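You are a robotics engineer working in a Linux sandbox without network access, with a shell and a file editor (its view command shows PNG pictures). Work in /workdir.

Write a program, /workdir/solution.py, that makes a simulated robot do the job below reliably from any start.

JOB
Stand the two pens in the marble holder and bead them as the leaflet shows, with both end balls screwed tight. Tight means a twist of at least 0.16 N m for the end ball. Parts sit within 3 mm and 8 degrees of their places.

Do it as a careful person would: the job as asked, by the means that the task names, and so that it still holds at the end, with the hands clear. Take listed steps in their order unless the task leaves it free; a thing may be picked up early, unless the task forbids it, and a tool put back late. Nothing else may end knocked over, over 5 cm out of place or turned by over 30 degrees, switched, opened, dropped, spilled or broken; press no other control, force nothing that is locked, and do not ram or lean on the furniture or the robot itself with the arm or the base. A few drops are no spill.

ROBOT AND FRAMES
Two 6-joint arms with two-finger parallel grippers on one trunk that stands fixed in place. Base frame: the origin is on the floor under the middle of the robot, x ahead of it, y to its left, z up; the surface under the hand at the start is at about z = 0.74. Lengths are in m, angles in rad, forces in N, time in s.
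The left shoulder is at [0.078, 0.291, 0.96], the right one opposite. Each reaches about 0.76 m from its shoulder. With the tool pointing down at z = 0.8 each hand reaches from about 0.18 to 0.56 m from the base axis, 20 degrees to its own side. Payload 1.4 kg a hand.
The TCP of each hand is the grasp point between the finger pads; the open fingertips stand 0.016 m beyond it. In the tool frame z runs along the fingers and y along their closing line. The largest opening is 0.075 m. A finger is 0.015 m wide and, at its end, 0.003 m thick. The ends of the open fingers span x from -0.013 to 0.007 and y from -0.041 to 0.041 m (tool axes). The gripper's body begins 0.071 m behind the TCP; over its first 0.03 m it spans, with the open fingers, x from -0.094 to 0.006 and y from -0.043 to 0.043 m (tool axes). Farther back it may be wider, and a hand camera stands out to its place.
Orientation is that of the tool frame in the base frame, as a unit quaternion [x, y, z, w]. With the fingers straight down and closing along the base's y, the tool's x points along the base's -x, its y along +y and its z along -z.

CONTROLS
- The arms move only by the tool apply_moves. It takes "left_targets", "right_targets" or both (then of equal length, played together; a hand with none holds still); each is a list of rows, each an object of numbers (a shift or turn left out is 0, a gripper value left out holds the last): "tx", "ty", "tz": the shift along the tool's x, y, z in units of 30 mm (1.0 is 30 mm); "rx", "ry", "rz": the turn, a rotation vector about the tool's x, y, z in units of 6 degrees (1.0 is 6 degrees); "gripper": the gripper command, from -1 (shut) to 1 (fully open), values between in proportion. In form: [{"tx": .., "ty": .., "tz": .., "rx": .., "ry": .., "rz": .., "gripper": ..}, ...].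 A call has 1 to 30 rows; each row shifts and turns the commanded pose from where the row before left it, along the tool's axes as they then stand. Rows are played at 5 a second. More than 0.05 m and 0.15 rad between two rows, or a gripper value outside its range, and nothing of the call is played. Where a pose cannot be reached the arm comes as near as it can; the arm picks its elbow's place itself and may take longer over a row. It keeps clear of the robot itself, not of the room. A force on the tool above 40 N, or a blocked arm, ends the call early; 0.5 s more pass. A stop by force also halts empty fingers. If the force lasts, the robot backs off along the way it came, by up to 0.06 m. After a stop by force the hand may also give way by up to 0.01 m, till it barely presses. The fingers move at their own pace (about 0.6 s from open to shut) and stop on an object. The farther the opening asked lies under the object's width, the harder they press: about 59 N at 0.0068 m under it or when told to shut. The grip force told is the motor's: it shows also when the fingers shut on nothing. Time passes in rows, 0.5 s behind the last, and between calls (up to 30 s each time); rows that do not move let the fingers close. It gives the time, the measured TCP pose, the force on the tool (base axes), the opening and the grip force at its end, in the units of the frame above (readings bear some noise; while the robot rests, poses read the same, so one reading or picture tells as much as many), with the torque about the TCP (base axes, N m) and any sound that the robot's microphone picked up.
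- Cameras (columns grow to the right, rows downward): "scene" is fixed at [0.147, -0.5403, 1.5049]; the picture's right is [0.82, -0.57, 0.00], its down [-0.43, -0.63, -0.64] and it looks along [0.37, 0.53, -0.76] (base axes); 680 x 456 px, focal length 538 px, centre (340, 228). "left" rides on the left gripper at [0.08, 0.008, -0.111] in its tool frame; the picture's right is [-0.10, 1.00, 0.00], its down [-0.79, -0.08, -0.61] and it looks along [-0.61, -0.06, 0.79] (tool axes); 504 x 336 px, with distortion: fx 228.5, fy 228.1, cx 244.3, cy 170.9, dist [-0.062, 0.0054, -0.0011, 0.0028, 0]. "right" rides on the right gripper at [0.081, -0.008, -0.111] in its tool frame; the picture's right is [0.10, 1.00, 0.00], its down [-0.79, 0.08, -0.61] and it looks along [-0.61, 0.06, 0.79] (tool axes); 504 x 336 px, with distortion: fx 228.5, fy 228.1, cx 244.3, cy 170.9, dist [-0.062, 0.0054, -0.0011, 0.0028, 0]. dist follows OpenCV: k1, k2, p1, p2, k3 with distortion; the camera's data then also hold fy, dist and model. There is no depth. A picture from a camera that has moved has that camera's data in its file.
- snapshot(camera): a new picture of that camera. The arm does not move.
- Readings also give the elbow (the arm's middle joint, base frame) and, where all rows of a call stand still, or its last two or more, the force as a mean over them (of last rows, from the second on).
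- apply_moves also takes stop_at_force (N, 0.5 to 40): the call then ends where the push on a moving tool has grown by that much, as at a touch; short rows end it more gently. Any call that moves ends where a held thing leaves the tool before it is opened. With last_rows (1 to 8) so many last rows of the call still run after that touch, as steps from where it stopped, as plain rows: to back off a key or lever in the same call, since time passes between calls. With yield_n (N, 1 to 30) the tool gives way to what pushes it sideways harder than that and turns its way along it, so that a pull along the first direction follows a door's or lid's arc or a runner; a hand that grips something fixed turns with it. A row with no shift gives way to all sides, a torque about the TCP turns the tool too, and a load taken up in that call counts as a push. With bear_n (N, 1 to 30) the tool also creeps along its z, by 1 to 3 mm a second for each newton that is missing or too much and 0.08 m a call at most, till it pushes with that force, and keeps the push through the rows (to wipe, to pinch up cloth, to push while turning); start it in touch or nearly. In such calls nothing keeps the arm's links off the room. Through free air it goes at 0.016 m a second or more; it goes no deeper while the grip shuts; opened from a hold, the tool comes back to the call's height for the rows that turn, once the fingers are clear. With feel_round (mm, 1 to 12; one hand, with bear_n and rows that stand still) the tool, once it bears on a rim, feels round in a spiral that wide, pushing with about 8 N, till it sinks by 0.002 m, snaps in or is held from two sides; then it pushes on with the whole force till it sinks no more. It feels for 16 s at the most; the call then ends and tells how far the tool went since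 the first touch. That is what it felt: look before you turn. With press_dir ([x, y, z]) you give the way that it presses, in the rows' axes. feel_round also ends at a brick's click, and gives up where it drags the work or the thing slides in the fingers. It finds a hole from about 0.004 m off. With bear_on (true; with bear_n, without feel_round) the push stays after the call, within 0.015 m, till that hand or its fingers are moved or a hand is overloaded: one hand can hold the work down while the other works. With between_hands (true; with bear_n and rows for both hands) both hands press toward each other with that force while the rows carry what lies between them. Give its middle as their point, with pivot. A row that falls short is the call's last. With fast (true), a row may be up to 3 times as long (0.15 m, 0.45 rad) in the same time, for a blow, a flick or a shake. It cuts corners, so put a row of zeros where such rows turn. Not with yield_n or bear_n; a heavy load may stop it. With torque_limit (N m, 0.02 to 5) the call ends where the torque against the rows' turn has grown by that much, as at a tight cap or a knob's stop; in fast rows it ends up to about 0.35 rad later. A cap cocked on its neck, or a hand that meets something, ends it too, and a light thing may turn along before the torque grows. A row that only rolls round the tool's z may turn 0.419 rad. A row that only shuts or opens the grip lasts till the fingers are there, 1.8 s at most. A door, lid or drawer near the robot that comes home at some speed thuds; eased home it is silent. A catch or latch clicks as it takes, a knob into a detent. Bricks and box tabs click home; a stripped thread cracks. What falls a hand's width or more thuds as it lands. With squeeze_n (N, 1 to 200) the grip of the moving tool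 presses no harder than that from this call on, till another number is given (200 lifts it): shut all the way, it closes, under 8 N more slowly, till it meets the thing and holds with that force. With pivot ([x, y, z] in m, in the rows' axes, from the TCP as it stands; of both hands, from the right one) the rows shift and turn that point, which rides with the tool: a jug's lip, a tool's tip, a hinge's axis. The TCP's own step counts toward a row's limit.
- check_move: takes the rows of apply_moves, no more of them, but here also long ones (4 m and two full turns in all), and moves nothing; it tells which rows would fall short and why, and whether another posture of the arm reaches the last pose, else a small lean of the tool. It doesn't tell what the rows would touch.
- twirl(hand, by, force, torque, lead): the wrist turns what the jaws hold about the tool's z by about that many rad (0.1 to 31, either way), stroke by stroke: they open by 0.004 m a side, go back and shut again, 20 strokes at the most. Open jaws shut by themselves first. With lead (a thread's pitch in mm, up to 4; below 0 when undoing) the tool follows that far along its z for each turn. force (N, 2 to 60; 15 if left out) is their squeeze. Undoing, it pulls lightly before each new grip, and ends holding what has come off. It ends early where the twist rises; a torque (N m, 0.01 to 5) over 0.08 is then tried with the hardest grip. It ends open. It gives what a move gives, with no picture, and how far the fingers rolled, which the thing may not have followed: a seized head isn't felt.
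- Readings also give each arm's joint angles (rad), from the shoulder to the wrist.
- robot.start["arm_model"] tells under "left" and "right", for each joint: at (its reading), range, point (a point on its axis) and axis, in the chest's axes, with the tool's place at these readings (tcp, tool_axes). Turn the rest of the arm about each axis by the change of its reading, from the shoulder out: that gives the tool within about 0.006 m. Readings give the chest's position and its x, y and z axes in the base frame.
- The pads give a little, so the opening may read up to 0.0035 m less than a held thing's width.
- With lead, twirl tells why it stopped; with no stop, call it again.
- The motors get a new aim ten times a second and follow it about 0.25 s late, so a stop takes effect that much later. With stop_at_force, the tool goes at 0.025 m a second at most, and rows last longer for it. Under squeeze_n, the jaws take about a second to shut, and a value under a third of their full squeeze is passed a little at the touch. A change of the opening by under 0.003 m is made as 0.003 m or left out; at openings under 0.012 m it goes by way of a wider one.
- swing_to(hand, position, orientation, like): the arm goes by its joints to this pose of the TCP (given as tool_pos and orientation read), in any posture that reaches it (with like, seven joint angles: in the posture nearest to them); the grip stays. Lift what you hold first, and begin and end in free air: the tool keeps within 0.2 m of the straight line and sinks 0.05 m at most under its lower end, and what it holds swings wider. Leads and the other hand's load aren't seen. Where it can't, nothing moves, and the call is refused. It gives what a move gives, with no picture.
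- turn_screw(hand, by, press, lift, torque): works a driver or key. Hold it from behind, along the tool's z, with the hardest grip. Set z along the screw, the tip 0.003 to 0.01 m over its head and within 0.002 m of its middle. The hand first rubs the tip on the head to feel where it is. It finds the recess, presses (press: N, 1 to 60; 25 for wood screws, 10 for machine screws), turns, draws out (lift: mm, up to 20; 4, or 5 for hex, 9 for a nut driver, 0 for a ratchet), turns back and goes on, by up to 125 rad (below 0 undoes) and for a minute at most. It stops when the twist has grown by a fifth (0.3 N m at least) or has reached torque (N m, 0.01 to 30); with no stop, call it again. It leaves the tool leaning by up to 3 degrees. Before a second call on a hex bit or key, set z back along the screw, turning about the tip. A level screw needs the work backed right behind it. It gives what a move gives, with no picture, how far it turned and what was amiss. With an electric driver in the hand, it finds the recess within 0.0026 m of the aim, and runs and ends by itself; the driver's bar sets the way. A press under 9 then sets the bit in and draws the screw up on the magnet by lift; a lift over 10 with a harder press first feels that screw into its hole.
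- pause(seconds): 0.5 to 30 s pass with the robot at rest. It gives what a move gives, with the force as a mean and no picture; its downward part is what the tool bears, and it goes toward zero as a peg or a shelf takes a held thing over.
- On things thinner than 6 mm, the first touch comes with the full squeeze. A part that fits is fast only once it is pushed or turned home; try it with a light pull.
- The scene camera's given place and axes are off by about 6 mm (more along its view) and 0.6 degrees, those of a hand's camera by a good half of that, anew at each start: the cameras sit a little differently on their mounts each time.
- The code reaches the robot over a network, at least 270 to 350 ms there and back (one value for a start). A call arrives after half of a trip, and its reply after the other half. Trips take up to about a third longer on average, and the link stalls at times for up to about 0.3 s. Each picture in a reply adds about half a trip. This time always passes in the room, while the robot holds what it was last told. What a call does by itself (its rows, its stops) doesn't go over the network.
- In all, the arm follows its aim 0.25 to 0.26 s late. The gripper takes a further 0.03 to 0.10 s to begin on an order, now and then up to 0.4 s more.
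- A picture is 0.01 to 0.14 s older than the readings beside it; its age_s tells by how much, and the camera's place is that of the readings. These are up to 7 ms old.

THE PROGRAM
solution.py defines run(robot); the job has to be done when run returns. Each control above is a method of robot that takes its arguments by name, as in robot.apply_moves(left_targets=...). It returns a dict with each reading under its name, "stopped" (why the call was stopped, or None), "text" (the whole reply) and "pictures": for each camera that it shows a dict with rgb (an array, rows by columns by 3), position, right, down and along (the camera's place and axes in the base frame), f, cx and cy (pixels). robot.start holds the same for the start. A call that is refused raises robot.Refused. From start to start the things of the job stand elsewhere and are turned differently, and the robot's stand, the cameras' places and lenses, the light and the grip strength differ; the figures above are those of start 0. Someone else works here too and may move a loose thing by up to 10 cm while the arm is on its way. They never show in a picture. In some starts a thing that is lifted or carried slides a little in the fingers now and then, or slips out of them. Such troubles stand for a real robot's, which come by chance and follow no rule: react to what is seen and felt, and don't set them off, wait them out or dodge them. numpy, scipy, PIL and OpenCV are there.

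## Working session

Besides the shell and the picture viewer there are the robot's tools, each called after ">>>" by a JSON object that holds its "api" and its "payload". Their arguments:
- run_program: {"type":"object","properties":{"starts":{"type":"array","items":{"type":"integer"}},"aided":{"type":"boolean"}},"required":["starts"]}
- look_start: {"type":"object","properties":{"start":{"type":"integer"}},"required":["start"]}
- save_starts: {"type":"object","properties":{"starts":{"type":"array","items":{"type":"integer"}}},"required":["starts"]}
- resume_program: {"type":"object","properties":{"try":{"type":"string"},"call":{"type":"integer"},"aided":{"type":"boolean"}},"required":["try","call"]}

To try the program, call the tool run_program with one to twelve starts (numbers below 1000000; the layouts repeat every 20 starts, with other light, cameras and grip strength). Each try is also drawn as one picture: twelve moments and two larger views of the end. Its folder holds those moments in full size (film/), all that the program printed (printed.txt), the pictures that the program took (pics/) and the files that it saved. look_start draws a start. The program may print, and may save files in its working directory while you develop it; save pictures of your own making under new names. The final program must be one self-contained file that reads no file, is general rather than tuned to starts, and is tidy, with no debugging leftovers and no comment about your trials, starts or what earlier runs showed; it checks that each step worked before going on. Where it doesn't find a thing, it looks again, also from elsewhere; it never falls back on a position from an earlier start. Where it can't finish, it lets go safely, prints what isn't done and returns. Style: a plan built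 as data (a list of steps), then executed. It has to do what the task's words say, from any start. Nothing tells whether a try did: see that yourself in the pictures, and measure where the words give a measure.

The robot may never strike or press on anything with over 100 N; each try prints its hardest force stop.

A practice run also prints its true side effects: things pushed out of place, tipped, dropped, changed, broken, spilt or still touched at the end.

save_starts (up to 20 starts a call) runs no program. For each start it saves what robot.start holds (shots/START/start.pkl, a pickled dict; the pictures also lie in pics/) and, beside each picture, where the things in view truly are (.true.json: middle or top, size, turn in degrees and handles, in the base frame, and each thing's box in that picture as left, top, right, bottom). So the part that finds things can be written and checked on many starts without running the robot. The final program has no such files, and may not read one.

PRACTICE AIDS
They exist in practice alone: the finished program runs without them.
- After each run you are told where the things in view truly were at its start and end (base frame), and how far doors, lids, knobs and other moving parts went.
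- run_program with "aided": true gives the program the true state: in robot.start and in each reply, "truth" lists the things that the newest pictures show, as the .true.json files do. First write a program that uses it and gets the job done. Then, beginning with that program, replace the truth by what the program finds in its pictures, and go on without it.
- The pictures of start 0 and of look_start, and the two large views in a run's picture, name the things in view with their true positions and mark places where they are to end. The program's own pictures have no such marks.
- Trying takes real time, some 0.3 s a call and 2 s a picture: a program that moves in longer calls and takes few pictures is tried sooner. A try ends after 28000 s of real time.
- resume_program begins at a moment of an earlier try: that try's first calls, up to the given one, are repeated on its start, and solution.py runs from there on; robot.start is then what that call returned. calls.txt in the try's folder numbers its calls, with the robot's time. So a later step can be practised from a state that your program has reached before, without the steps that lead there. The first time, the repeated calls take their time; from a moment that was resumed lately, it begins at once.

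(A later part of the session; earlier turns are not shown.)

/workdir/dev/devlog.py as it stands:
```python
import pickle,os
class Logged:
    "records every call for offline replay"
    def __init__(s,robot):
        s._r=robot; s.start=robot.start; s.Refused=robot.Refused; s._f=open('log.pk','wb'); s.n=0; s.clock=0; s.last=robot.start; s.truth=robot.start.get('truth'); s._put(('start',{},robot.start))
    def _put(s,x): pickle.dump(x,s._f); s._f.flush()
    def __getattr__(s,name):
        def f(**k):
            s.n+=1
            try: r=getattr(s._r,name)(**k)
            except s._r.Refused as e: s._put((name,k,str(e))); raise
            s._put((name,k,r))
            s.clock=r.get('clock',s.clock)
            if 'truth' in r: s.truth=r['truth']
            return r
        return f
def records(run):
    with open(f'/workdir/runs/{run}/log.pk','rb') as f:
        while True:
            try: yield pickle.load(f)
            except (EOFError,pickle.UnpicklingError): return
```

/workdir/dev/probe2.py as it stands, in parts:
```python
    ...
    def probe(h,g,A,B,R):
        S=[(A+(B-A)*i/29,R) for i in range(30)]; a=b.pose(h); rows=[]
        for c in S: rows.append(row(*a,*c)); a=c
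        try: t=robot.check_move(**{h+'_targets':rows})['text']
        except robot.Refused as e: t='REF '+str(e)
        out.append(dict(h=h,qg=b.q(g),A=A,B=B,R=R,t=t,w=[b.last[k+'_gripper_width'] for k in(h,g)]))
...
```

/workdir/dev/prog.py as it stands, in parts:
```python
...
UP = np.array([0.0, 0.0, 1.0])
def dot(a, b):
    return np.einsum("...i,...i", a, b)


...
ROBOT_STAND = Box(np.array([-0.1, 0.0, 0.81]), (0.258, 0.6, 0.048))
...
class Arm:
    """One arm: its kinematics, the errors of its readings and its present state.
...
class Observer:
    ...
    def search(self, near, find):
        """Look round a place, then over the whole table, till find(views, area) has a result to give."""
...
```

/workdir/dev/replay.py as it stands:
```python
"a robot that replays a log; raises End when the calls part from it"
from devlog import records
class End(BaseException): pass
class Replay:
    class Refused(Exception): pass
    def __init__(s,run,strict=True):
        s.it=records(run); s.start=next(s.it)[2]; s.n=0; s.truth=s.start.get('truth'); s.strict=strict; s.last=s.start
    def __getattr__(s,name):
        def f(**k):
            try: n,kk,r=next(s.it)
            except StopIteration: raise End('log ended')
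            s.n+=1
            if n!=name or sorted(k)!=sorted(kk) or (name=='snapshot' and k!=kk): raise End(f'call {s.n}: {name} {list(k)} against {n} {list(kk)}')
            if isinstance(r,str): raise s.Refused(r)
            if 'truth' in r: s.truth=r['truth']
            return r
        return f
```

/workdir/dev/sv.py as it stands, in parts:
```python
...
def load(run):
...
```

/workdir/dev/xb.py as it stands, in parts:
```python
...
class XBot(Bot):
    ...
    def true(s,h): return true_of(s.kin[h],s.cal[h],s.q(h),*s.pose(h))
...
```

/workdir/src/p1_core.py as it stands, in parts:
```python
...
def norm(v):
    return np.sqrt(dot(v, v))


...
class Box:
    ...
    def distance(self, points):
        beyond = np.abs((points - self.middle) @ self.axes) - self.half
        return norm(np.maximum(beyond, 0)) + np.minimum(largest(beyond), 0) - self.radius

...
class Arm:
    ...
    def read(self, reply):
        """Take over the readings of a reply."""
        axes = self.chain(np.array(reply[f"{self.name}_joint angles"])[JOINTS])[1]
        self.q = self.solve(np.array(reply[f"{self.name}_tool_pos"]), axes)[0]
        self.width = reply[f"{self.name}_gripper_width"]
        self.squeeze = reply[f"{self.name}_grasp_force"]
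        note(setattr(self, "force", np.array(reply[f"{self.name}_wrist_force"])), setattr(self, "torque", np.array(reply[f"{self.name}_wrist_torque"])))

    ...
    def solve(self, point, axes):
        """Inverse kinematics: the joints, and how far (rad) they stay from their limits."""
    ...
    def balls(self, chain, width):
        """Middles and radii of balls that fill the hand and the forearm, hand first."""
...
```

```bash
cd /workdir/dev; cat selfc.py | head -70; echo ------; cat selfc2.py | head -80; ls /workdir/runs | head -60 | tr '\n' ' '; cat ck.py shim.py
```

```text
from lib import *
import re,collections,aik
D=sum([pickle.load(open(f'/workdir/runs/026_start{s}/probe.pkl','rb')) for s in(6,16)],[])
C=collections.Counter()
for d in D:
    m=re.search(r'row (\d+): ([^;]*);',d['t']); d['row']=int(m[1]) if m else None; d['why']=m[2] if m else 'ok'
    C[re.sub(r'\d','',d['why']),d['row']==1]+=1
if __name__=='__main__':
    print(C); print([d['t'][:420] for d in D if 'body' in d['why']][:2])
    st=pickle.load(open('/workdir/shots/6/start.pkl','rb')); print(st['arm_model']['left'])
------
from selfc import *
from scipy.optimize import least_squares
st=pickle.load(open('/workdir/shots/6/start.pkl','rb')); K={h:Kin(st,h) for h in('left','right')}
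def frames(h,q):
    p,R,P,A=K[h].fk(q,True); return p,R,P
other={'left':'right','right':'left'}
S=[]
for d in D:
    h=d['h']
    if d['row']==1 or 'joint' in d['why']: continue
    ts=[((d['row']-1.5)/29,1)] if d['row'] else []
    tm=(d['row']-2)/29 if d['row'] else 1
    ts+=[(tm*f,0) for f in((.3,.7) if d['row'] else (.4,.7,1))]
    for t,bd in ts:
        q,m=aik.ik(h,d['A']+(d['B']-d['A'])*t,d['R'])
        if m<0: continue
        S.append((frames(h,q),frames(other[h],d['qg']),bd*(1 if 'other' in d['why'] else 2)))
kind=np.array([s[2] for s in S])
F=[[np.array([s[i][j] for s in S]) for j in range(3)] for i in range(2)]
# hand spheres x,y,z,r (mirrored in y)
H0=np.array([[-.002,.01,0.004,.012],[-.015,.015,-.025,.025],[-.04,.015,-.055,.035],[-.075,.015,-.08,.035],[-.02,.015,-.09,.035],[-.044,0,-.12,.04],[-.044,0,-.166,.045],[.083,0,-.122,.025],[.035,0,-.11,.02]])
def spheres(f,v):
    p,R,P=f; H=v[:36].reshape(9,4); H=np.vstack([H,H[:5]*[1,-1,1,1]])
    c=p[:,None]+np.einsum('nij,kj->nki',R,H[:,:3])
    arm=np.stack([P[:,4],P[:,3],P[:,3]*.75+P[:,2]*.25,P[:,3]*.5+P[:,2]*.5,P[:,3]*.25+P[:,2]*.75,P[:,2]],1)
    return np.concatenate([c,arm],1),np.r_[H[:,3],v[36:42]]

v0=np.r_[H0.ravel(),[.045]*6]
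def sub(m): return [[x[m] for x in f] for f in F]
def darm(v,G):
    a,r=spheres(G[0],v); b,_=spheres(G[1],v)
    return (np.sqrt(np.maximum((a*a).sum(-1)[:,:,None]+(b*b).sum(-1)[:,None]-2*a@b.transpose(0,2,1),0))-r[:,None]-r).reshape(len(a),-1)
m=(kind==1)|((kind==0)&(darm(v0,F).min(1)<.05)); G=sub(m); k=kind[m]
def res(v):
    d=darm(v,G).min(1); return np.r_[np.where(k==1,d,np.minimum(d,0)),(v-v0)*.7]*1e3
v=least_squares(res,v0,loss='linear',max_nfev=25).x
print(v[:36].reshape(9,4),v[36:]); d=darm(v,F)
print('arm',np.percentile(d.min(1)[kind==1],[0,2,10,50,90,98,100])*1e3,np.bincount(np.r_[d.argmin(1)[kind==1]//20,d.argmin(1)[kind==1]%20]))
a,r=spheres(F[0],v); P=F[0][2]
def dbody(u):
    X,Zt,rp,ru=u; e=np.stack([a[...,0]-X,a[...,2]-Zt],-1)
    db=np.linalg.norm(np.maximum(e,0),axis=-1)+np.minimum(e.max(-1),0)-r
    dp=np.hypot(np.hypot(a[...,0]-.06,abs(a[...,1])-.3),np.maximum(a[...,2]-.96,0))-r-rp
    w=a[:,:14]-P[:,1,None]; e=(P[:,2]-P[:,1])[:,None]; t=np.clip((w*e).sum(-1)/(e*e).sum(-1),0,1)
    du=np.linalg.norm(w-t[...,None]*e,axis=-1)-r[:14]-ru
    return np.stack([db.min(1),dp.min(1),du.min(1)],1),db
def res(u):
    d=dbody(u)[0].min(1); return np.where(kind==2,d,np.minimum(d,0))*1e3
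u=least_squares(res,[.15,.87,.05,.045],loss='soft_l1',f_scale=3).x; d,db=dbody(u)
print(u,np.percentile(d.min(1)[kind==2],[0,2,10,50,90,98,100])*1e3,np.bincount(d.argmin(1)[kind==2]))
for j in range(20):
    m=(kind==2)&(db.argmin(1)==j)&(d.argmin(1)==0)
    if m.any(): print(j,m.sum(),np.percentile(db.min(1)[m],[0,50,100])*1e3)
002_start0 003_start0 004_start0 004_start14 004_start7 005_start0 006_start0 007_start15 008_start15 009_start15 010_start15 011_start15 012_start15 013_start15 014_start15 015_start15 016_start15 017_start15 018_start15 019_start15 020_start15 021_start15 022_start15 023_start15 024_start15 025_start14 026_start16 026_start6 027_start6 028_start20 028_start21 028_start22 028_start23 029_start40 029_start41 029_start42 029_start43 029_start44 029_start45 029_start46 029_start47 029_start48 029_start49 030_start50 030_start51 030_start52 030_start53 030_start54 030_start55 030_start56 030_start57 030_start58 030_start59 031_start60 031_start61 031_start62 031_start65 031_start71 031_start77 031_start78 from sv import *
import prog
from shim import fmt
prog.note=lambda *w:w[0] is None or print('  ',*map(fmt,w))
def checkpoint(run,step):
    run=os.path.basename(glob.glob('/workdir/runs/'+run+'*')[0])
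    return pickle.load(open(f'/workdir/runs/{run}/step{step:02d}.pk','rb'))
from replay import Replay,End
def replaying(run,step):
    "the job at a checkpoint, with a robot that replays the log from there"
    run=os.path.basename(glob.glob('/workdir/runs/'+run+'*')[0]); job,n=checkpoint(run,step)
    first=int(open(f'/workdir/runs/{run}/notes.txt').readline().split()[0]); r=Replay(run)
    for _ in range(n-first): next(r.it)
    r.n=n; job.motion.robot=r
    return job,r
def do(job,step):
    _,action,a,_=PLAN[step]
    try: action(job,*a)
    except End as e: print('END',e)
    except Trouble as e: print('TROUBLE',e)
"runs the built program with a log of all calls, its notes saved, and a checkpoint before each step"
import sys; sys.path[:0]=['/workdir/dev']
import numpy as np, time, traceback, pickle, glob
import prog
from devlog import Logged
def fmt(w):
    if isinstance(w,(float,np.floating)): return '%.3g'%w
    if isinstance(w,np.ndarray): return '['+' '.join('%.4g'%round(float(x),3 if np.abs(w).max()<1.01 else 1) for x in w.ravel())+']'
    return str(w)
def run(robot,resume=None,last=99,hook=None,cases=True):
    r=Logged(robot); f=open('notes.txt','w'); t0=time.process_time()
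    def note(*w): w[0] is None or f.write('%d %.0f '%(r.n,r.clock)+' '.join(map(fmt,w))+'\n'); f.flush()
    prog.note=note
    prog.print=lambda *a:(print(*[str(x)[:90] for x in a]),note('PRINT',*[str(x)[:110] for x in a]))
    attempt=prog.Job.attempt; plan=list(prog.PLAN); first=0
    if resume:
        first=resume[1]; job,r.n=pickle.load(open('/workdir/runs/%s/step%02d.pk'%resume,'rb')); job.motion.robot=r
        prog.Job.__new__=lambda cls,*a:job
        prog.Job.__init__=lambda *a:None
    prog.PLAN[:]=plan[first:last+1]; count=[first]
    def wrapped(s,step):
        s.tidy_up(); s.motion.robot=None; pickle.dump((s,r.n),open('step%02d.pk'%count[0],'wb')); s.motion.robot=r
        note('CHECKPOINT',count[0],'cpu %.0f'%(time.process_time()-t0)); count[0]+=1
        if hook: hook(s,count[0]-1)
        return attempt(s,step)
    prog.Job.attempt=wrapped
    snap=prog.Job.snap
    def snapped(s,arm):
        v=snap(s,arm); who=sys._getframe(1)
        while who.f_code.co_name.startswith('<'): who=who.f_back
        if cases and who.f_code.co_name not in('survey','look'):
            class P(pickle.Pickler):
                def persistent_id(p,o): return 0 if (isinstance(o,prog.View) and o is not v) or o is r else None
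            P(open('case%04d.pk'%r.n,'wb')).dump(dict(job=s,view=v,who=who.f_code.co_name,step=plan[count[0]-1].arguments,truth=r.truth))
        return v
    prog.Job.snap=snapped
    try: prog.run(r)
    except Exception: open('error.txt','w').write(traceback.format_exc()); print(traceback.format_exc()[-250:])
    note('END cpu %.0f'%(time.process_time()-t0))
```

```bash
cd /workdir/dev; cat > t55.py <<'E'
from ck import *
import re
D=sum([pickle.load(open(f'/workdir/runs/026_start{s}/probe.pkl','rb')) for s in(6,16)],[])
S0=next(records('045_start100'))[2]
A={c:Arm(c,S0) for c in('left','right')}
print(len(D),D[0].keys())
def parts(a,q,w=0.075):
    chain=a.chain(q); m,r=a.balls(chain,w)
    out=[ROBOT_STAND.distance(m)-r]
    hand,sh=m[:-5],chain[2][1]
    for start,way in((sh,chain[2][2]-sh),(a.base,-0.1*UP)):
        s=np.clip(dot(hand-start,way)/dot(way,way),0,1)[:,None]
        out.append(np.r_[norm(hand-start-s*way)-r[:-5]-0.065,[1]*5])
    return np.array(out),m
rows=[]
for d in D:
    m=re.search(r'row (\d+): ([^;]*);',d['t'])
    if not m or 'body' not in m[2] or m[1]=='1': continue
    a=A[d['h']]; t=(int(m[1])-1.5)/29
    q,s=a.solve(d['A']+(d['B']-d['A'])*t,d['R'])
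    if s<0: continue
    p,mid=parts(a,q); k,j=np.unravel_index(p.argmin(),p.shape)
    rows.append((k,j,p.min()*1e3,*mid[j]*1e3,norm(d['B']-d['A'])/29*1e3))
rows=np.array(rows)
for k,j in sorted({(int(r[0]),int(r[1])) for r in rows}):
    m=rows[(rows[:,0]==k)&(rows[:,1]==j)]
    print(k,j,len(m),np.percentile(m[:,2],[0,25,50,75,100]).round(0),'z',np.percentile(m[:,5],[0,50,100]).round(0),'step',m[:,6].mean().round(1))
for run,i,side in(('046_start130',64,'left'),('046_start130',86,'left'),('046_start132',486,'right'),('046_start132',504,'right'),('045_start105',447,'left'),('045_start105',469,'left'),('045_start105',514,'left')):
    r=list(records(run))[i][2]; a=A[side]; a.read(r); p,mid=parts(a,a.q,a.width)
    print(run,i,a.q.round(2),[(int(x.argmin()),round(x.min()*1e3,1),(mid[x.argmin()]*1e3).round()) for x in p])
E
python3 t55.py
```

```text
1040 dict_keys(['h', 'qg', 'A', 'B', 'R', 't', 'w'])
0 0 22 [-3.  1.  3.  5. 70.] z [772. 861. 930.] step 6.1
0 1 5 [-2. -0.  1.  2.  5.] z [858. 860. 862.] step 6.5
0 2 1 [5. 5. 5. 5. 5.] z [857. 857. 857.] step 6.3
0 4 2 [3. 4. 4. 5. 6.] z [858. 861. 864.] step 5.9
0 5 6 [-6. -1.  1.  6.  7.] z [849. 859. 864.] step 6.1
0 7 1 [1. 1. 1. 1. 1.] z [849. 849. 849.] step 8.1
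0 8 3 [-16.  -7.   2.   3.   4.] z [847. 857. 860.] step 5.3
0 10 1 [6. 6. 6. 6. 6.] z [857. 857. 857.] step 9.4
0 11 5 [2. 5. 5. 8. 9.] z [848. 864. 872.] step 6.1
0 13 1 [9. 9. 9. 9. 9.] z [866. 866. 866.] step 5.1
0 14 10 [-15.  -9.   3.   5.   9.] z [798. 861. 868.] step 5.8
0 15 1 [9. 9. 9. 9. 9.] z [839. 839. 839.] step 4.2
0 16 1 [9. 9. 9. 9. 9.] z [877. 877. 877.] step 5.2
0 18 14 [-17.  -3.   1.   2.   9.] z [794. 858. 862.] step 6.2
0 19 1 [-1. -1. -1. -1. -1.] z [859. 859. 859.] step 6.5
0 20 3 [-19. -17. -15.  -8.  -0.] z [837. 842. 858.] step 5.1
0 22 1 [-11. -11. -11. -11. -11.] z [850. 850. 850.] step 4.2
0 23 2 [-14.  -9.  -4.   1.   5.] z [846. 853. 859.] step 6.1
0 25 3 [-15. -14. -14.  -8.  -3.] z [836. 840. 859.] step 7.0
0 26 2 [1. 1. 2. 3. 4.] z [858. 860. 861.] step 5.0
0 29 5 [-7. -2.  6.  7.  8.] z [852. 862. 865.] step 5.4
0 30 1 [-17. -17. -17. -17. -17.] z [845. 845. 845.] step 6.7
0 32 7 [-20. -15.  -8.   1.   2.] z [814. 850. 864.] step 6.2
0 34 2 [-14. -13. -12. -11. -10.] z [854. 855. 855.] step 5.1
0 47 1 [-4. -4. -4. -4. -4.] z [856. 856. 856.] step 6.6
0 48 1 [-2. -2. -2. -2. -2.] z [868. 868. 868.] step 3.5
0 49 10 [ -5.  -2.  -1.   4. 138.] z [ 792.  872. 1013.] step 5.9
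1 14 7 [-31. -27. -27. -13. -13.] z [938. 953. 986.] step 5.7
1 23 1 [-21. -21. -21. -21. -21.] z [952. 952. 952.] step 5.3
1 26 1 [-18. -18. -18. -18. -18.] z [967. 967. 967.] step 5.8
1 32 5 [-34. -26. -21. -18. -18.] z [951. 966. 985.] step 5.4
1 33 1 [-37. -37. -37. -37. -37.] z [943. 943. 943.] step 4.1
1 35 1 [-37. -37. -37. -37. -37.] z [972. 972. 972.] step 6.9
1 38 2 [-24. -20. -16. -12.  -7.] z [950. 953. 957.] step 4.5
1 46 1 [2. 2. 2. 2. 2.] z [1013. 1013. 1013.] step 7.6
1 48 1 [-19. -19. -19. -19. -19.] z [931. 931. 931.] step 6.3
1 49 30 [-33. -24. -19. -12.  -1.] z [ 942.  987. 1044.] step 6.0
2 49 4 [-14. -10.  -7.  -3.   5.] z [900. 903. 909.] step 5.2
046_start130 64 [ 1.11  0.87  1.22  1.21  1.32 -0.4 ] [(0, np.float64(6.9), array([167., -55., 828.])), (49, np.float64(126.0), array([238.,  23., 952.])), (49, np.float64(247.5), array([238.,  23., 952.]))]
046_start130 86 [ 1.11  0.94  1.08  1.32  1.27 -0.52] [(1, np.float64(7.0), array([167., -69., 835.])), (49, np.float64(121.4), array([255.,  12., 952.])), (49, np.float64(266.1), array([255.,  12., 952.]))]
046_start132 486 [0.5  0.06 2.47 0.76 1.47 0.54] [(0, np.float64(8.4), array([ 168., -232.,  814.])), (49, np.float64(25.0), array([ 116., -190.,  962.])), (49, np.float64(41.1), array([ 116., -190.,  962.]))]
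046_start132 504 [0.49 0.03 2.46 0.79 1.47 0.54] [(0, np.float64(8.5), array([ 169., -233.,  821.])), (49, np.float64(23.3), array([ 116., -192.,  970.])), (49, np.float64(39.8), array([ 116., -192.,  970.]))]
045_start105 447 [1.43 0.92 1.01 0.54 2.18 0.79] [(49, np.float64(31.7), array([  85., -212.,  907.])), (46, np.float64(202.4), array([ 136., -221., 1031.])), (46, np.float64(424.5), array([ 136., -221., 1031.]))]
045_start105 469 [1.42 0.92 1.04 0.52 2.17 0.76] [(49, np.float64(24.8), array([  91., -208.,  900.])), (46, np.float64(203.4), array([ 141., -219., 1024.])), (46, np.float64(422.5), array([ 141., -219., 1024.]))]
045_start105 514 [1.42 0.95 0.99 0.56 2.16 0.74] [(49, np.float64(22.7), array([  87., -206.,  898.])), (46, np.float64(201.6), array([ 137., -224., 1021.])), (49, np.float64(425.0), array([  87., -206.,  898.]))]
```

```bash
cd /workdir/dev; cat tt.py probe2.py | head -70; grep -n "orange" /workdir/runs/046_start132/notes.txt | head -30 | cut -c1-170
```

```text
"tt.py run a b name x y: where things of that name near x y truly were, whenever that changed"
import sys,numpy as np,glob,os
from devlog import records
run=os.path.basename(glob.glob('/workdir/runs/'+sys.argv[1]+'*')[0]); a,b=int(sys.argv[2]),int(sys.argv[3]); name=sys.argv[4]; p=np.array([float(x) for x in sys.argv[5:7]])
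first=int(open(f'/workdir/runs/{run}/notes.txt').readline().split()[0]); last=None
for i,(n,k,r) in enumerate(records(run)):
    if a<=i+first<=b and not isinstance(r,str):
        T=[t for t in r.get('truth',[]) if name in t['name']]
        if not T: continue
        t=min(T,key=lambda t:np.hypot(*(np.array(t['centre'][:2])-p)))
        if np.hypot(*(np.array(t['centre'][:2])-p))<float(sys.argv[7] if len(sys.argv)>7 else .12):
            now=np.r_[np.array(t['centre'])*1e3,t['tilt']/2]
            if last is None or np.abs(now-last).max()>1.5: print(i+first,r.get('clock'),t['centre'],'tilt',t['tilt'],(r.get('stopped') or '')[:60]); last=now; p=np.array(t['centre'][:2])
import sys,time,re; sys.path.insert(0,'/workdir/dev')
from xb import *
import aik
Z=np.array([0,0,1.])
def run(robot):
    b=Bot(robot); seed=int(abs(robot.start['left_tool_pos'][0])*1e5+abs(robot.start['right_tool_pos'][1])*1e4); rng=np.random.default_rng(seed); out=[]
    def goj(h,p,R):
        q,m=aik.ik(h,p,R); q0=b.q(h); n=int(np.abs(q-q0).max()/0.07)+1; rows=[]; a=b.kin[h].fk(q0)
        for i in range(1,n+1):
            c=b.kin[h].fk(q0+(q-q0)*i/n); rows+=b.rows(*a,*c,0.045,0.14); a=c
        for j in range(0,len(rows),30): b.call('apply_moves',**{h+'_targets':rows[j:j+30]})
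    def row(p0,R0,p,R): return dict(zip(['tx','ty','tz','rx','ry','rz'],map(float,np.r_[R0.T@(p-p0)/0.03,logR(R0.T@R)/np.radians(6)])))
    def probe(h,g,A,B,R):
        S=[(A+(B-A)*i/29,R) for i in range(30)]; a=b.pose(h); rows=[]
        for c in S: rows.append(row(*a,*c)); a=c
        try: t=robot.check_move(**{h+'_targets':rows})['text']
        except robot.Refused as e: t='REF '+str(e)
        out.append(dict(h=h,qg=b.q(g),A=A,B=B,R=R,t=t,w=[b.last[k+'_gripper_width'] for k in(h,g)]))
    park=lambda h:goj(h,np.array([0.27,0.40*(1 if h=='left' else -1),1.05]),ori(10 if h=='left' else -10,30))
    park('left'); park('right')

    h,g='right','left'; b.grip(h,0.028); goj(h,np.array([.3,-.1,.9]),ori(40,0))
    for z in(.756,.79,.83,.87):
      for y in (-.05,):
        for yaw,pitch,roll in [(a,p,0) for a in(0,30,60,90,120,150) for p in(-30,-15,0,15,30)]+[(90,0,15),(90,0,30),(90,0,-15),(90,0,-30)]:
            R=ori(yaw,pitch,roll); A=np.array([.27,y,z]); B=np.array([.125,y,z])
            if z>.76 and yaw not in(0,90,150): continue
            probe(h,g,A,B,R)
    for yaw,pitch in((0,0),(0,-15),(90,0),(0,30),(150,0)):
        for x in(.1,.15): probe(h,g,np.array([x,-.05,.97]),np.array([x,-.05,.825]),ori(yaw,pitch))
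    pickle.dump(out,open('probe.pkl','wb'))
    import re
    for d in out:
        m=re.search(r'row (\d+): ([^;]*);',d['t']); d['s']=(np.round(d['A']+(d['B']-d['A'])*(int(m[1])-1.5)/29,3),m[2][-9:]) if m else None
    pickle.dump(out,open('probe.pkl','wb'))
7:44 77 beads [('pink round', [1.2, 1.6, 9.0]), ('pink round', [1.2, 1.6, 9.0]), ('white disc', [0.6, 1.5, 23.2]), ('white disc', [0.6, 1.5, 23.2]), ('green melon', [0.5,
9:44 77 beads [('pink round', [1.1, 1.9, 9.7]), ('pink round', [1.1, 1.9, 9.7]), ('white disc', [0.7, 1.7, 21.8]), ('white disc', [0.7, 1.7, 21.8]), ('green melon', [0.5,
243:451 810 STEP thread purple orange hexagon 3
244:458 829 examined orange hexagon [0.17 -0.201 0.748] [0 0 1] 0.126 2
245:463 841 PRINT Trouble: the orange hexagon is no longer where it was.
246:463 841 STEP thread purple orange hexagon 3
248:471 856 examined orange hexagon [0.169 -0.201 0.748] [0 0 1] 0.106 2
249:476 869 PRINT Trouble: the orange hexagon is no longer where it was.
250:476 869 STEP thread purple orange hexagon 3
252:484 884 examined orange hexagon [0.17 -0.201 0.748] [0 0 1] 0.114 2
255:486 895 STEP thread purple orange hexagon 3
257:493 908 examined orange hexagon [0.17 -0.201 0.748] [0 0 1] 0.142 2
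260:495 919 STEP thread purple orange hexagon 3
262:502 932 examined orange hexagon [0.17 -0.201 0.748] [0 0 1] 0.132 2
265:504 942 STEP thread purple orange hexagon 3
267:511 955 examined orange hexagon [0.17 -0.2 0.748] [0 0 1] 0.119 2
270:515 970 PRINT Not done: thread a orange hexagon on the purple pen; set an end ball on the gold pen; screw the gold pen's end
```

```bash
cd /workdir/dev; python3 tt.py 046_start132 0 520 orange 0.176 -0.198 0.3; grep -n "" /workdir/runs/046_start132/notes.txt | sed -n 225,256p | cut -c1-170; grep -o '"orange[^}]*}' /workdir/shots/12/pics/*scene.true.json | cut -c1-200;  ls /workdir/runs/046_start132 /workdir/runs/046_start132/pics | head -40 | tr '\n' ' '
```

```text
225:403 726 examined brown barrel [0.489 0.075 0.748] [0 0 1] 0.152 2
226:412 740 PRINT Trouble: the fingers met something on the way down.
227:412 740 STEP thread purple brown barrel 2
228:417 749 track [-0.8 -0.6 2.3] 0.483
229:423 767 examined brown barrel [0.491 0.076 0.747] [0 0 1] 0.113 2
230:435 786 picked brown barrel right [0.8 -0 12.8] 14.3
231:435 786 watched 0.176 6.51e-05 30 4
232:440 796 bead brown barrel right 1 0.68 0.781 [-0.593 0.031 -0.984]
233:440 796 rod right 0.0432 0.505
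234:440 796 tints [0.667 1 1]
235:440 796 bead brown barrel left 0.594 0.66 1 [-1.2 0 -2.4]
236:440 796 rod left -2.14 0.481
237:440 796 tints [1 0.867 1]
238:440 796 line up [-0.8 -0.7 -1.9]
239:446 804 before [-0.4 0.1 -4.6] [0.866 0.5 -0]
240:447 806 lowered 1.08 [-1 -0.3 1.2] [-0.3 0.6 -34.9]
241:451 810 confirm left [1 0.867 1 1] False
242:451 810 CHECKPOINT 13 cpu 39
243:451 810 STEP thread purple orange hexagon 3
244:458 829 examined orange hexagon [0.17 -0.201 0.748] [0 0 1] 0.126 2
245:463 841 PRINT Trouble: the orange hexagon is no longer where it was.
246:463 841 STEP thread purple orange hexagon 3
247:467 847 track [0.2 -1 -7.6] 0.49
248:471 856 examined orange hexagon [0.169 -0.201 0.748] [0 0 1] 0.106 2
249:476 869 PRINT Trouble: the orange hexagon is no longer where it was.
250:476 869 STEP thread purple orange hexagon 3
251:480 875 track [-0.6 -0.4 1] 0.496
252:484 884 examined orange hexagon [0.17 -0.201 0.748] [0 0 1] 0.114 2
253:486 895 stopped None
254:486 895 PRINT Trouble: the right arm falls short.
255:486 895 STEP thread purple orange hexagon 3
256:489 899 track [-0.3 0.3 -2] 0.495
/workdir/runs/046_start132: calls.txt case0055.pk case0057.pk case0066.pk case0068.pk case0072.pk case0083.pk case0085.pk case0095.pk case0098.pk case0104.pk case0113.pk case0115.pk case0127.pk case0128.pk case0130.pk case0131.pk case0133.pk case0134.pk case0142.pk case0152.pk case0154.pk case0164.pk case0165.pk case0167.pk case0168.pk case0174.pk case0175.pk case0183.pk case0206.pk case0208.pk case0219.pk case0220.pk case0224.pk case0225.pk case0235.pk case0247.pk case0249.pk case0265.pk 
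```

```bash
cd /workdir/dev; python3 - <<'E'
from devlog import records
for run,names in (('046_start132',('orange',)),):
    seen=None
    for i,(n,k,r) in enumerate(records(run)):
        if isinstance(r,str): continue
        for t in r.get('truth',[]):
            if 'orange' in t['name'] or 'hex' in t['name'] and t['centre'][0]<0.25:
                c=tuple(round(x,3) for x in t['centre'])
                if (t['name'],c)!=seen: print(i,t['name'],c); seen=(t['name'],c)
        if i==0: print([(t['name'],t['centre']) for t in r['truth']])
E
cat pics.py; python3 pics.py a.png 3 1.2 046_start132:455,458,461,463,476,484
```

```text
0 hexagon bead (0.176, -0.198, 0.748)
[('marble pen holder', [0.436, -0.062, 0.768]), ('beadable pen', [0.238, -0.055, 0.758]), ('round bead', [0.343, -0.015, 0.748]), ('disc bead', [0.305, 0.163, 0.759]), ('melon bead', [0.351, -0.308, 0.748]), ('disc bead', [0.255, -0.191, 0.759]), ('round bead', [0.348, 0.216, 0.748]), ('beadable pen', [0.291, -0.057, 0.758]), ('round bead', [0.351, 0.081, 0.758]), ('hexagon bead', [0.302, -0.305, 0.748]), ('barrel bead', [0.492, 0.082, 0.748]), ('hexagon bead', [0.176, -0.198, 0.748]), ('end ball', [0.303, 0.216, 0.749]), ('end ball', [0.356, -0.209, 0.759]), ('spare bead', [0.241, 0.11, 0.763]), ('bead board', [0.333, 0.133, 0.751])]
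"pics.py out cols scale run:call[,call..] ...: montage of logged snapshots, turned upright"
import sys,cv2; from mont import mont; from devlog import records
import numpy as np,glob,os
ims=[];lab=[]
for a in sys.argv[4:]:
    run,calls=a.split(':'); run=os.path.basename(glob.glob('/workdir/runs/'+run+'*')[0]); calls=[int(c) for c in calls.split(',')]
    first=int(open(f'/workdir/runs/{run}/notes.txt').readline().split()[0])
    for i,(n,k,r) in enumerate(records(run)):
        if i+first in calls and n=='snapshot': ims.append(np.ascontiguousarray(r['pictures'][k['camera']]['rgb'][::-1,::-1,::-1])); lab.append(f"{run} {i+first} {k['camera']}")
mont(ims,int(sys.argv[2]),'/workdir/tmp/'+sys.argv[1],float(sys.argv[3]),lab)
```

View /workdir/tmp/a.png

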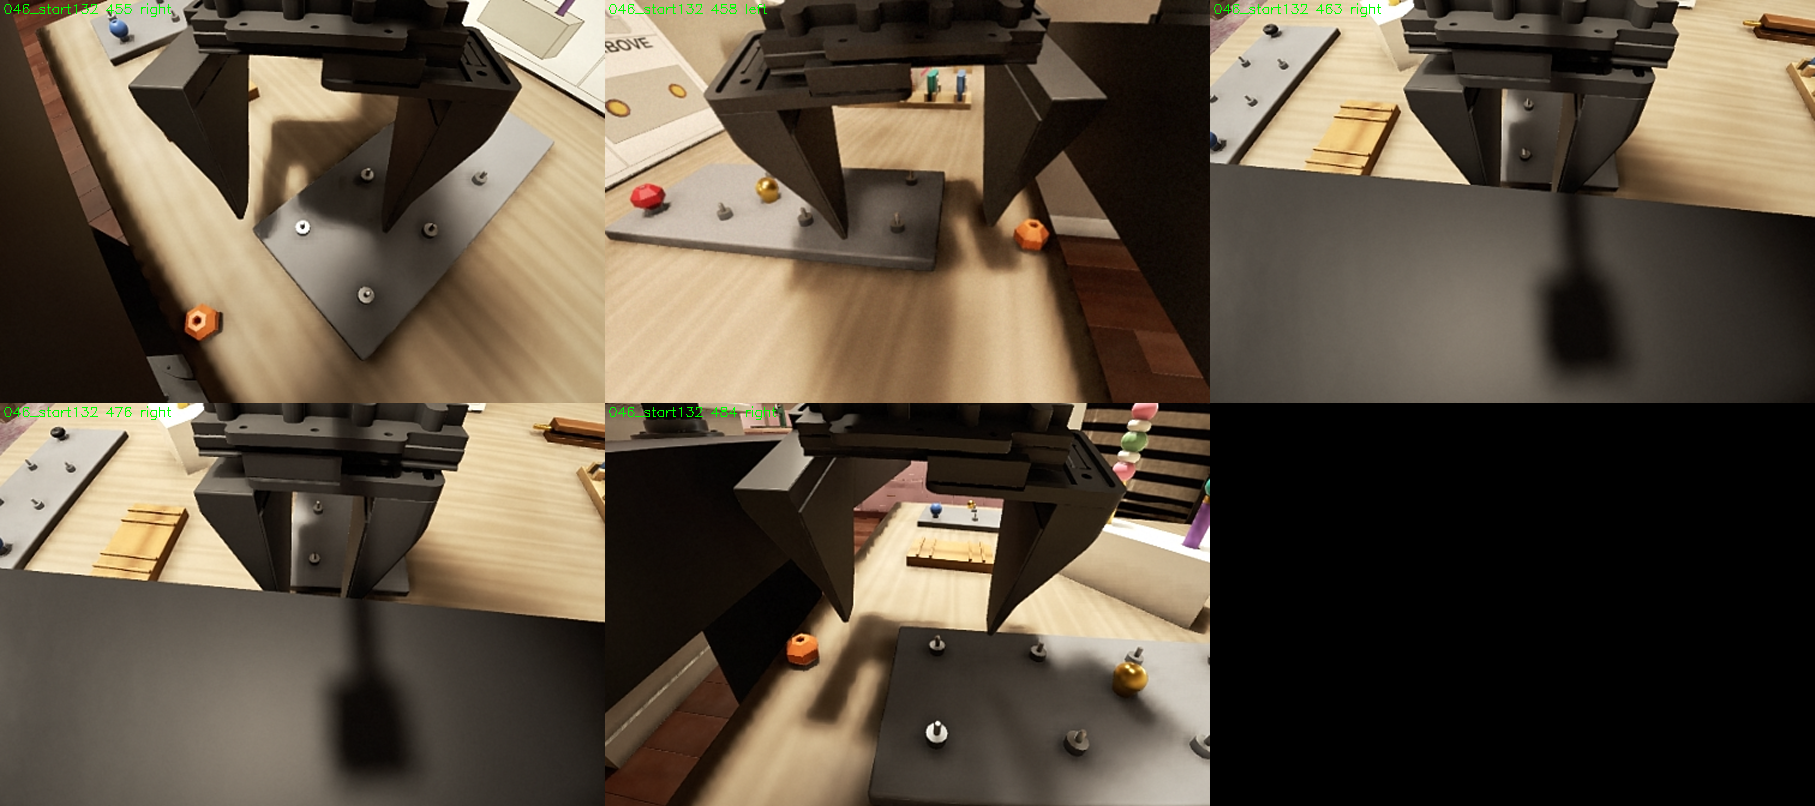

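```bash
cd /workdir/dev; cat t23.py; python3 - <<'E'
import json,glob
for s in range(20):
    T={}
    for f in glob.glob(f'/workdir/shots/{s}/pics/*.true.json'):
        d=json.load(open(f)); d=d if isinstance(d,list) else d.get('things',d)
        for t in d: T[(t['name'],tuple(t.get('centre',t.get('middle'))))]=1
    L=sorted([(c[0],c[1],c[2],n) for n,c in T if ('bead' in n or 'ball' in n) and 'board' not in n and 'spare' not in n])
    print(s,len(L),[(round(x,3),round(y,2),round(z,3),n[:8]) for x,y,z,n in L[:2]],[(round(x,3),round(y,2),n[:8]) for x,y,z,n in L[-1:]])
E
```

```text
from t16 import *
import prog; prog.note=lambda *a:None
for run in RUNS[int(sys.argv[1])::2]:
    O=surveyed(run); S=O.scene; P=O.planner; t0=time.time(); out=[]
    left=1 if S.holder.axes[1,0]>0 else -1
    for nm,h in(('gold',left),('purple',-left)): S.pens[nm].hole=h; S.pens[nm].beads=['pink round']*4+['end ball']; S.set_holder(S.holder_pose())
    for pen in S.pens.values():
        s=P.screwing(pen); out.append('%s p%d %d..%d hold %d c%.1f'%(s.turner.name[0],*np.degrees([s.pitch,s.headings[0],s.headings[-1],heading_of(s.hold.axes[:,2])]),s.cost) if s else 'NONE')
    for pen in S.pens.values(): pen.beads=pen.beads[:2]
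    for b in S.beads:
        if b.name in('black disc','red hexagon','blue round'): continue
        th=P.threading_pitches(S.pens['purple' if b.name.split()[0] in 'teal yellow brown orange' else 'gold'],b.name)
        if not P.bead_grasp(b,b.middle,th):
            t=P.transfer(b,th)
            out.append(b.name+(' T%s%.1f'%(t[0].arm.name[0],t[0].cost) if t else ' STUCK'))
    print(run[-2:],len(S.beads),' | '.join(out),'t%.1f'%(time.time()-t0))
0 13 [(0.278, -0.04, 0.748, 'hexagon '), (0.301, 0.23, 0.749, 'end ball')] [(0.517, -0.28, 'melon be')]
1 13 [(0.229, -0.01, 0.748, 'melon be'), (0.233, 0.23, 0.748, 'round be')] [(0.521, 0.04, 'round be')]
2 13 [(0.198, -0.15, 0.759, 'disc bea'), (0.203, 0.24, 0.748, 'round be')] [(0.481, 0.11, 'round be')]
3 13 [(0.283, -0.17, 0.748, 'round be'), (0.304, -0.11, 0.749, 'end ball')] [(0.576, 0.01, 'barrel b')]
4 13 [(0.235, 0.3, 0.748, 'barrel b'), (0.293, 0.07, 0.758, 'beadable')] [(0.539, 0.07, 'hexagon ')]
5 13 [(0.272, -0.14, 0.749, 'hexagon '), (0.284, -0.12, 0.748, 'melon be')] [(0.669, 0.26, 'end ball')]
6 13 [(0.347, 0.25, 0.749, 'end ball'), (0.361, -0.15, 0.759, 'disc bea')] [(0.59, 0.27, 'round be')]
7 13 [(0.306, -0.04, 0.748, 'hexagon '), (0.343, 0.01, 0.758, 'beadable')] [(0.565, 0.01, 'end ball')]
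8 13 [(0.323, -0.08, 0.748, 'melon be'), (0.334, 0.27, 0.748, 'round be')] [(0.595, -0.06, 'end ball')]
9 13 [(0.194, -0.13, 0.748, 'melon be'), (0.195, -0.05, 0.748, 'hexagon ')] [(0.462, 0.06, 'end ball')]
10 13 [(0.176, 0.08, 0.748, 'round be'), (0.204, -0.03, 0.758, 'beadable')] [(0.463, 0.07, 'barrel b')]
11 13 [(0.245, 0.1, 0.748, 'round be'), (0.252, -0.01, 0.758, 'beadable')] [(0.592, -0.11, 'hexagon ')]
12 13 [(0.176, -0.2, 0.748, 'hexagon '), (0.238, -0.06, 0.758, 'beadable')] [(0.492, 0.08, 'barrel b')]
13 13 [(0.227, 0.27, 0.748, 'barrel b'), (0.232, 0.11, 0.748, 'round be')] [(0.539, 0.24, 'round be')]
14 13 [(0.25, 0.08, 0.748, 'barrel b'), (0.251, -0.1, 0.748, 'round be')] [(0.554, -0.04, 'melon be')]
15 13 [(0.202, 0.04, 0.748, 'round be'), (0.203, -0.07, 0.748, 'melon be')] [(0.435, -0.04, 'end ball')]
16 12 [(0.332, 0.18, 0.748, 'round be'), (0.346, -0.01, 0.748, 'round be')] [(0.624, 0.13, 'melon be')]
17 13 [(0.293, 0.18, 0.748, 'round be'), (0.295, -0.21, 0.748, 'hexagon ')] [(0.606, 0.07, 'end ball')]
18 13 [(0.327, -0.17, 0.759, 'disc bea'), (0.329, -0.03, 0.758, 'beadable')] [(0.582, -0.08, 'end ball')]
19 13 [(0.328, 0.12, 0.748, 'round be'), (0.353, -0.06, 0.749, 'end ball')] [(0.686, 0.12, 'round be')]
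```

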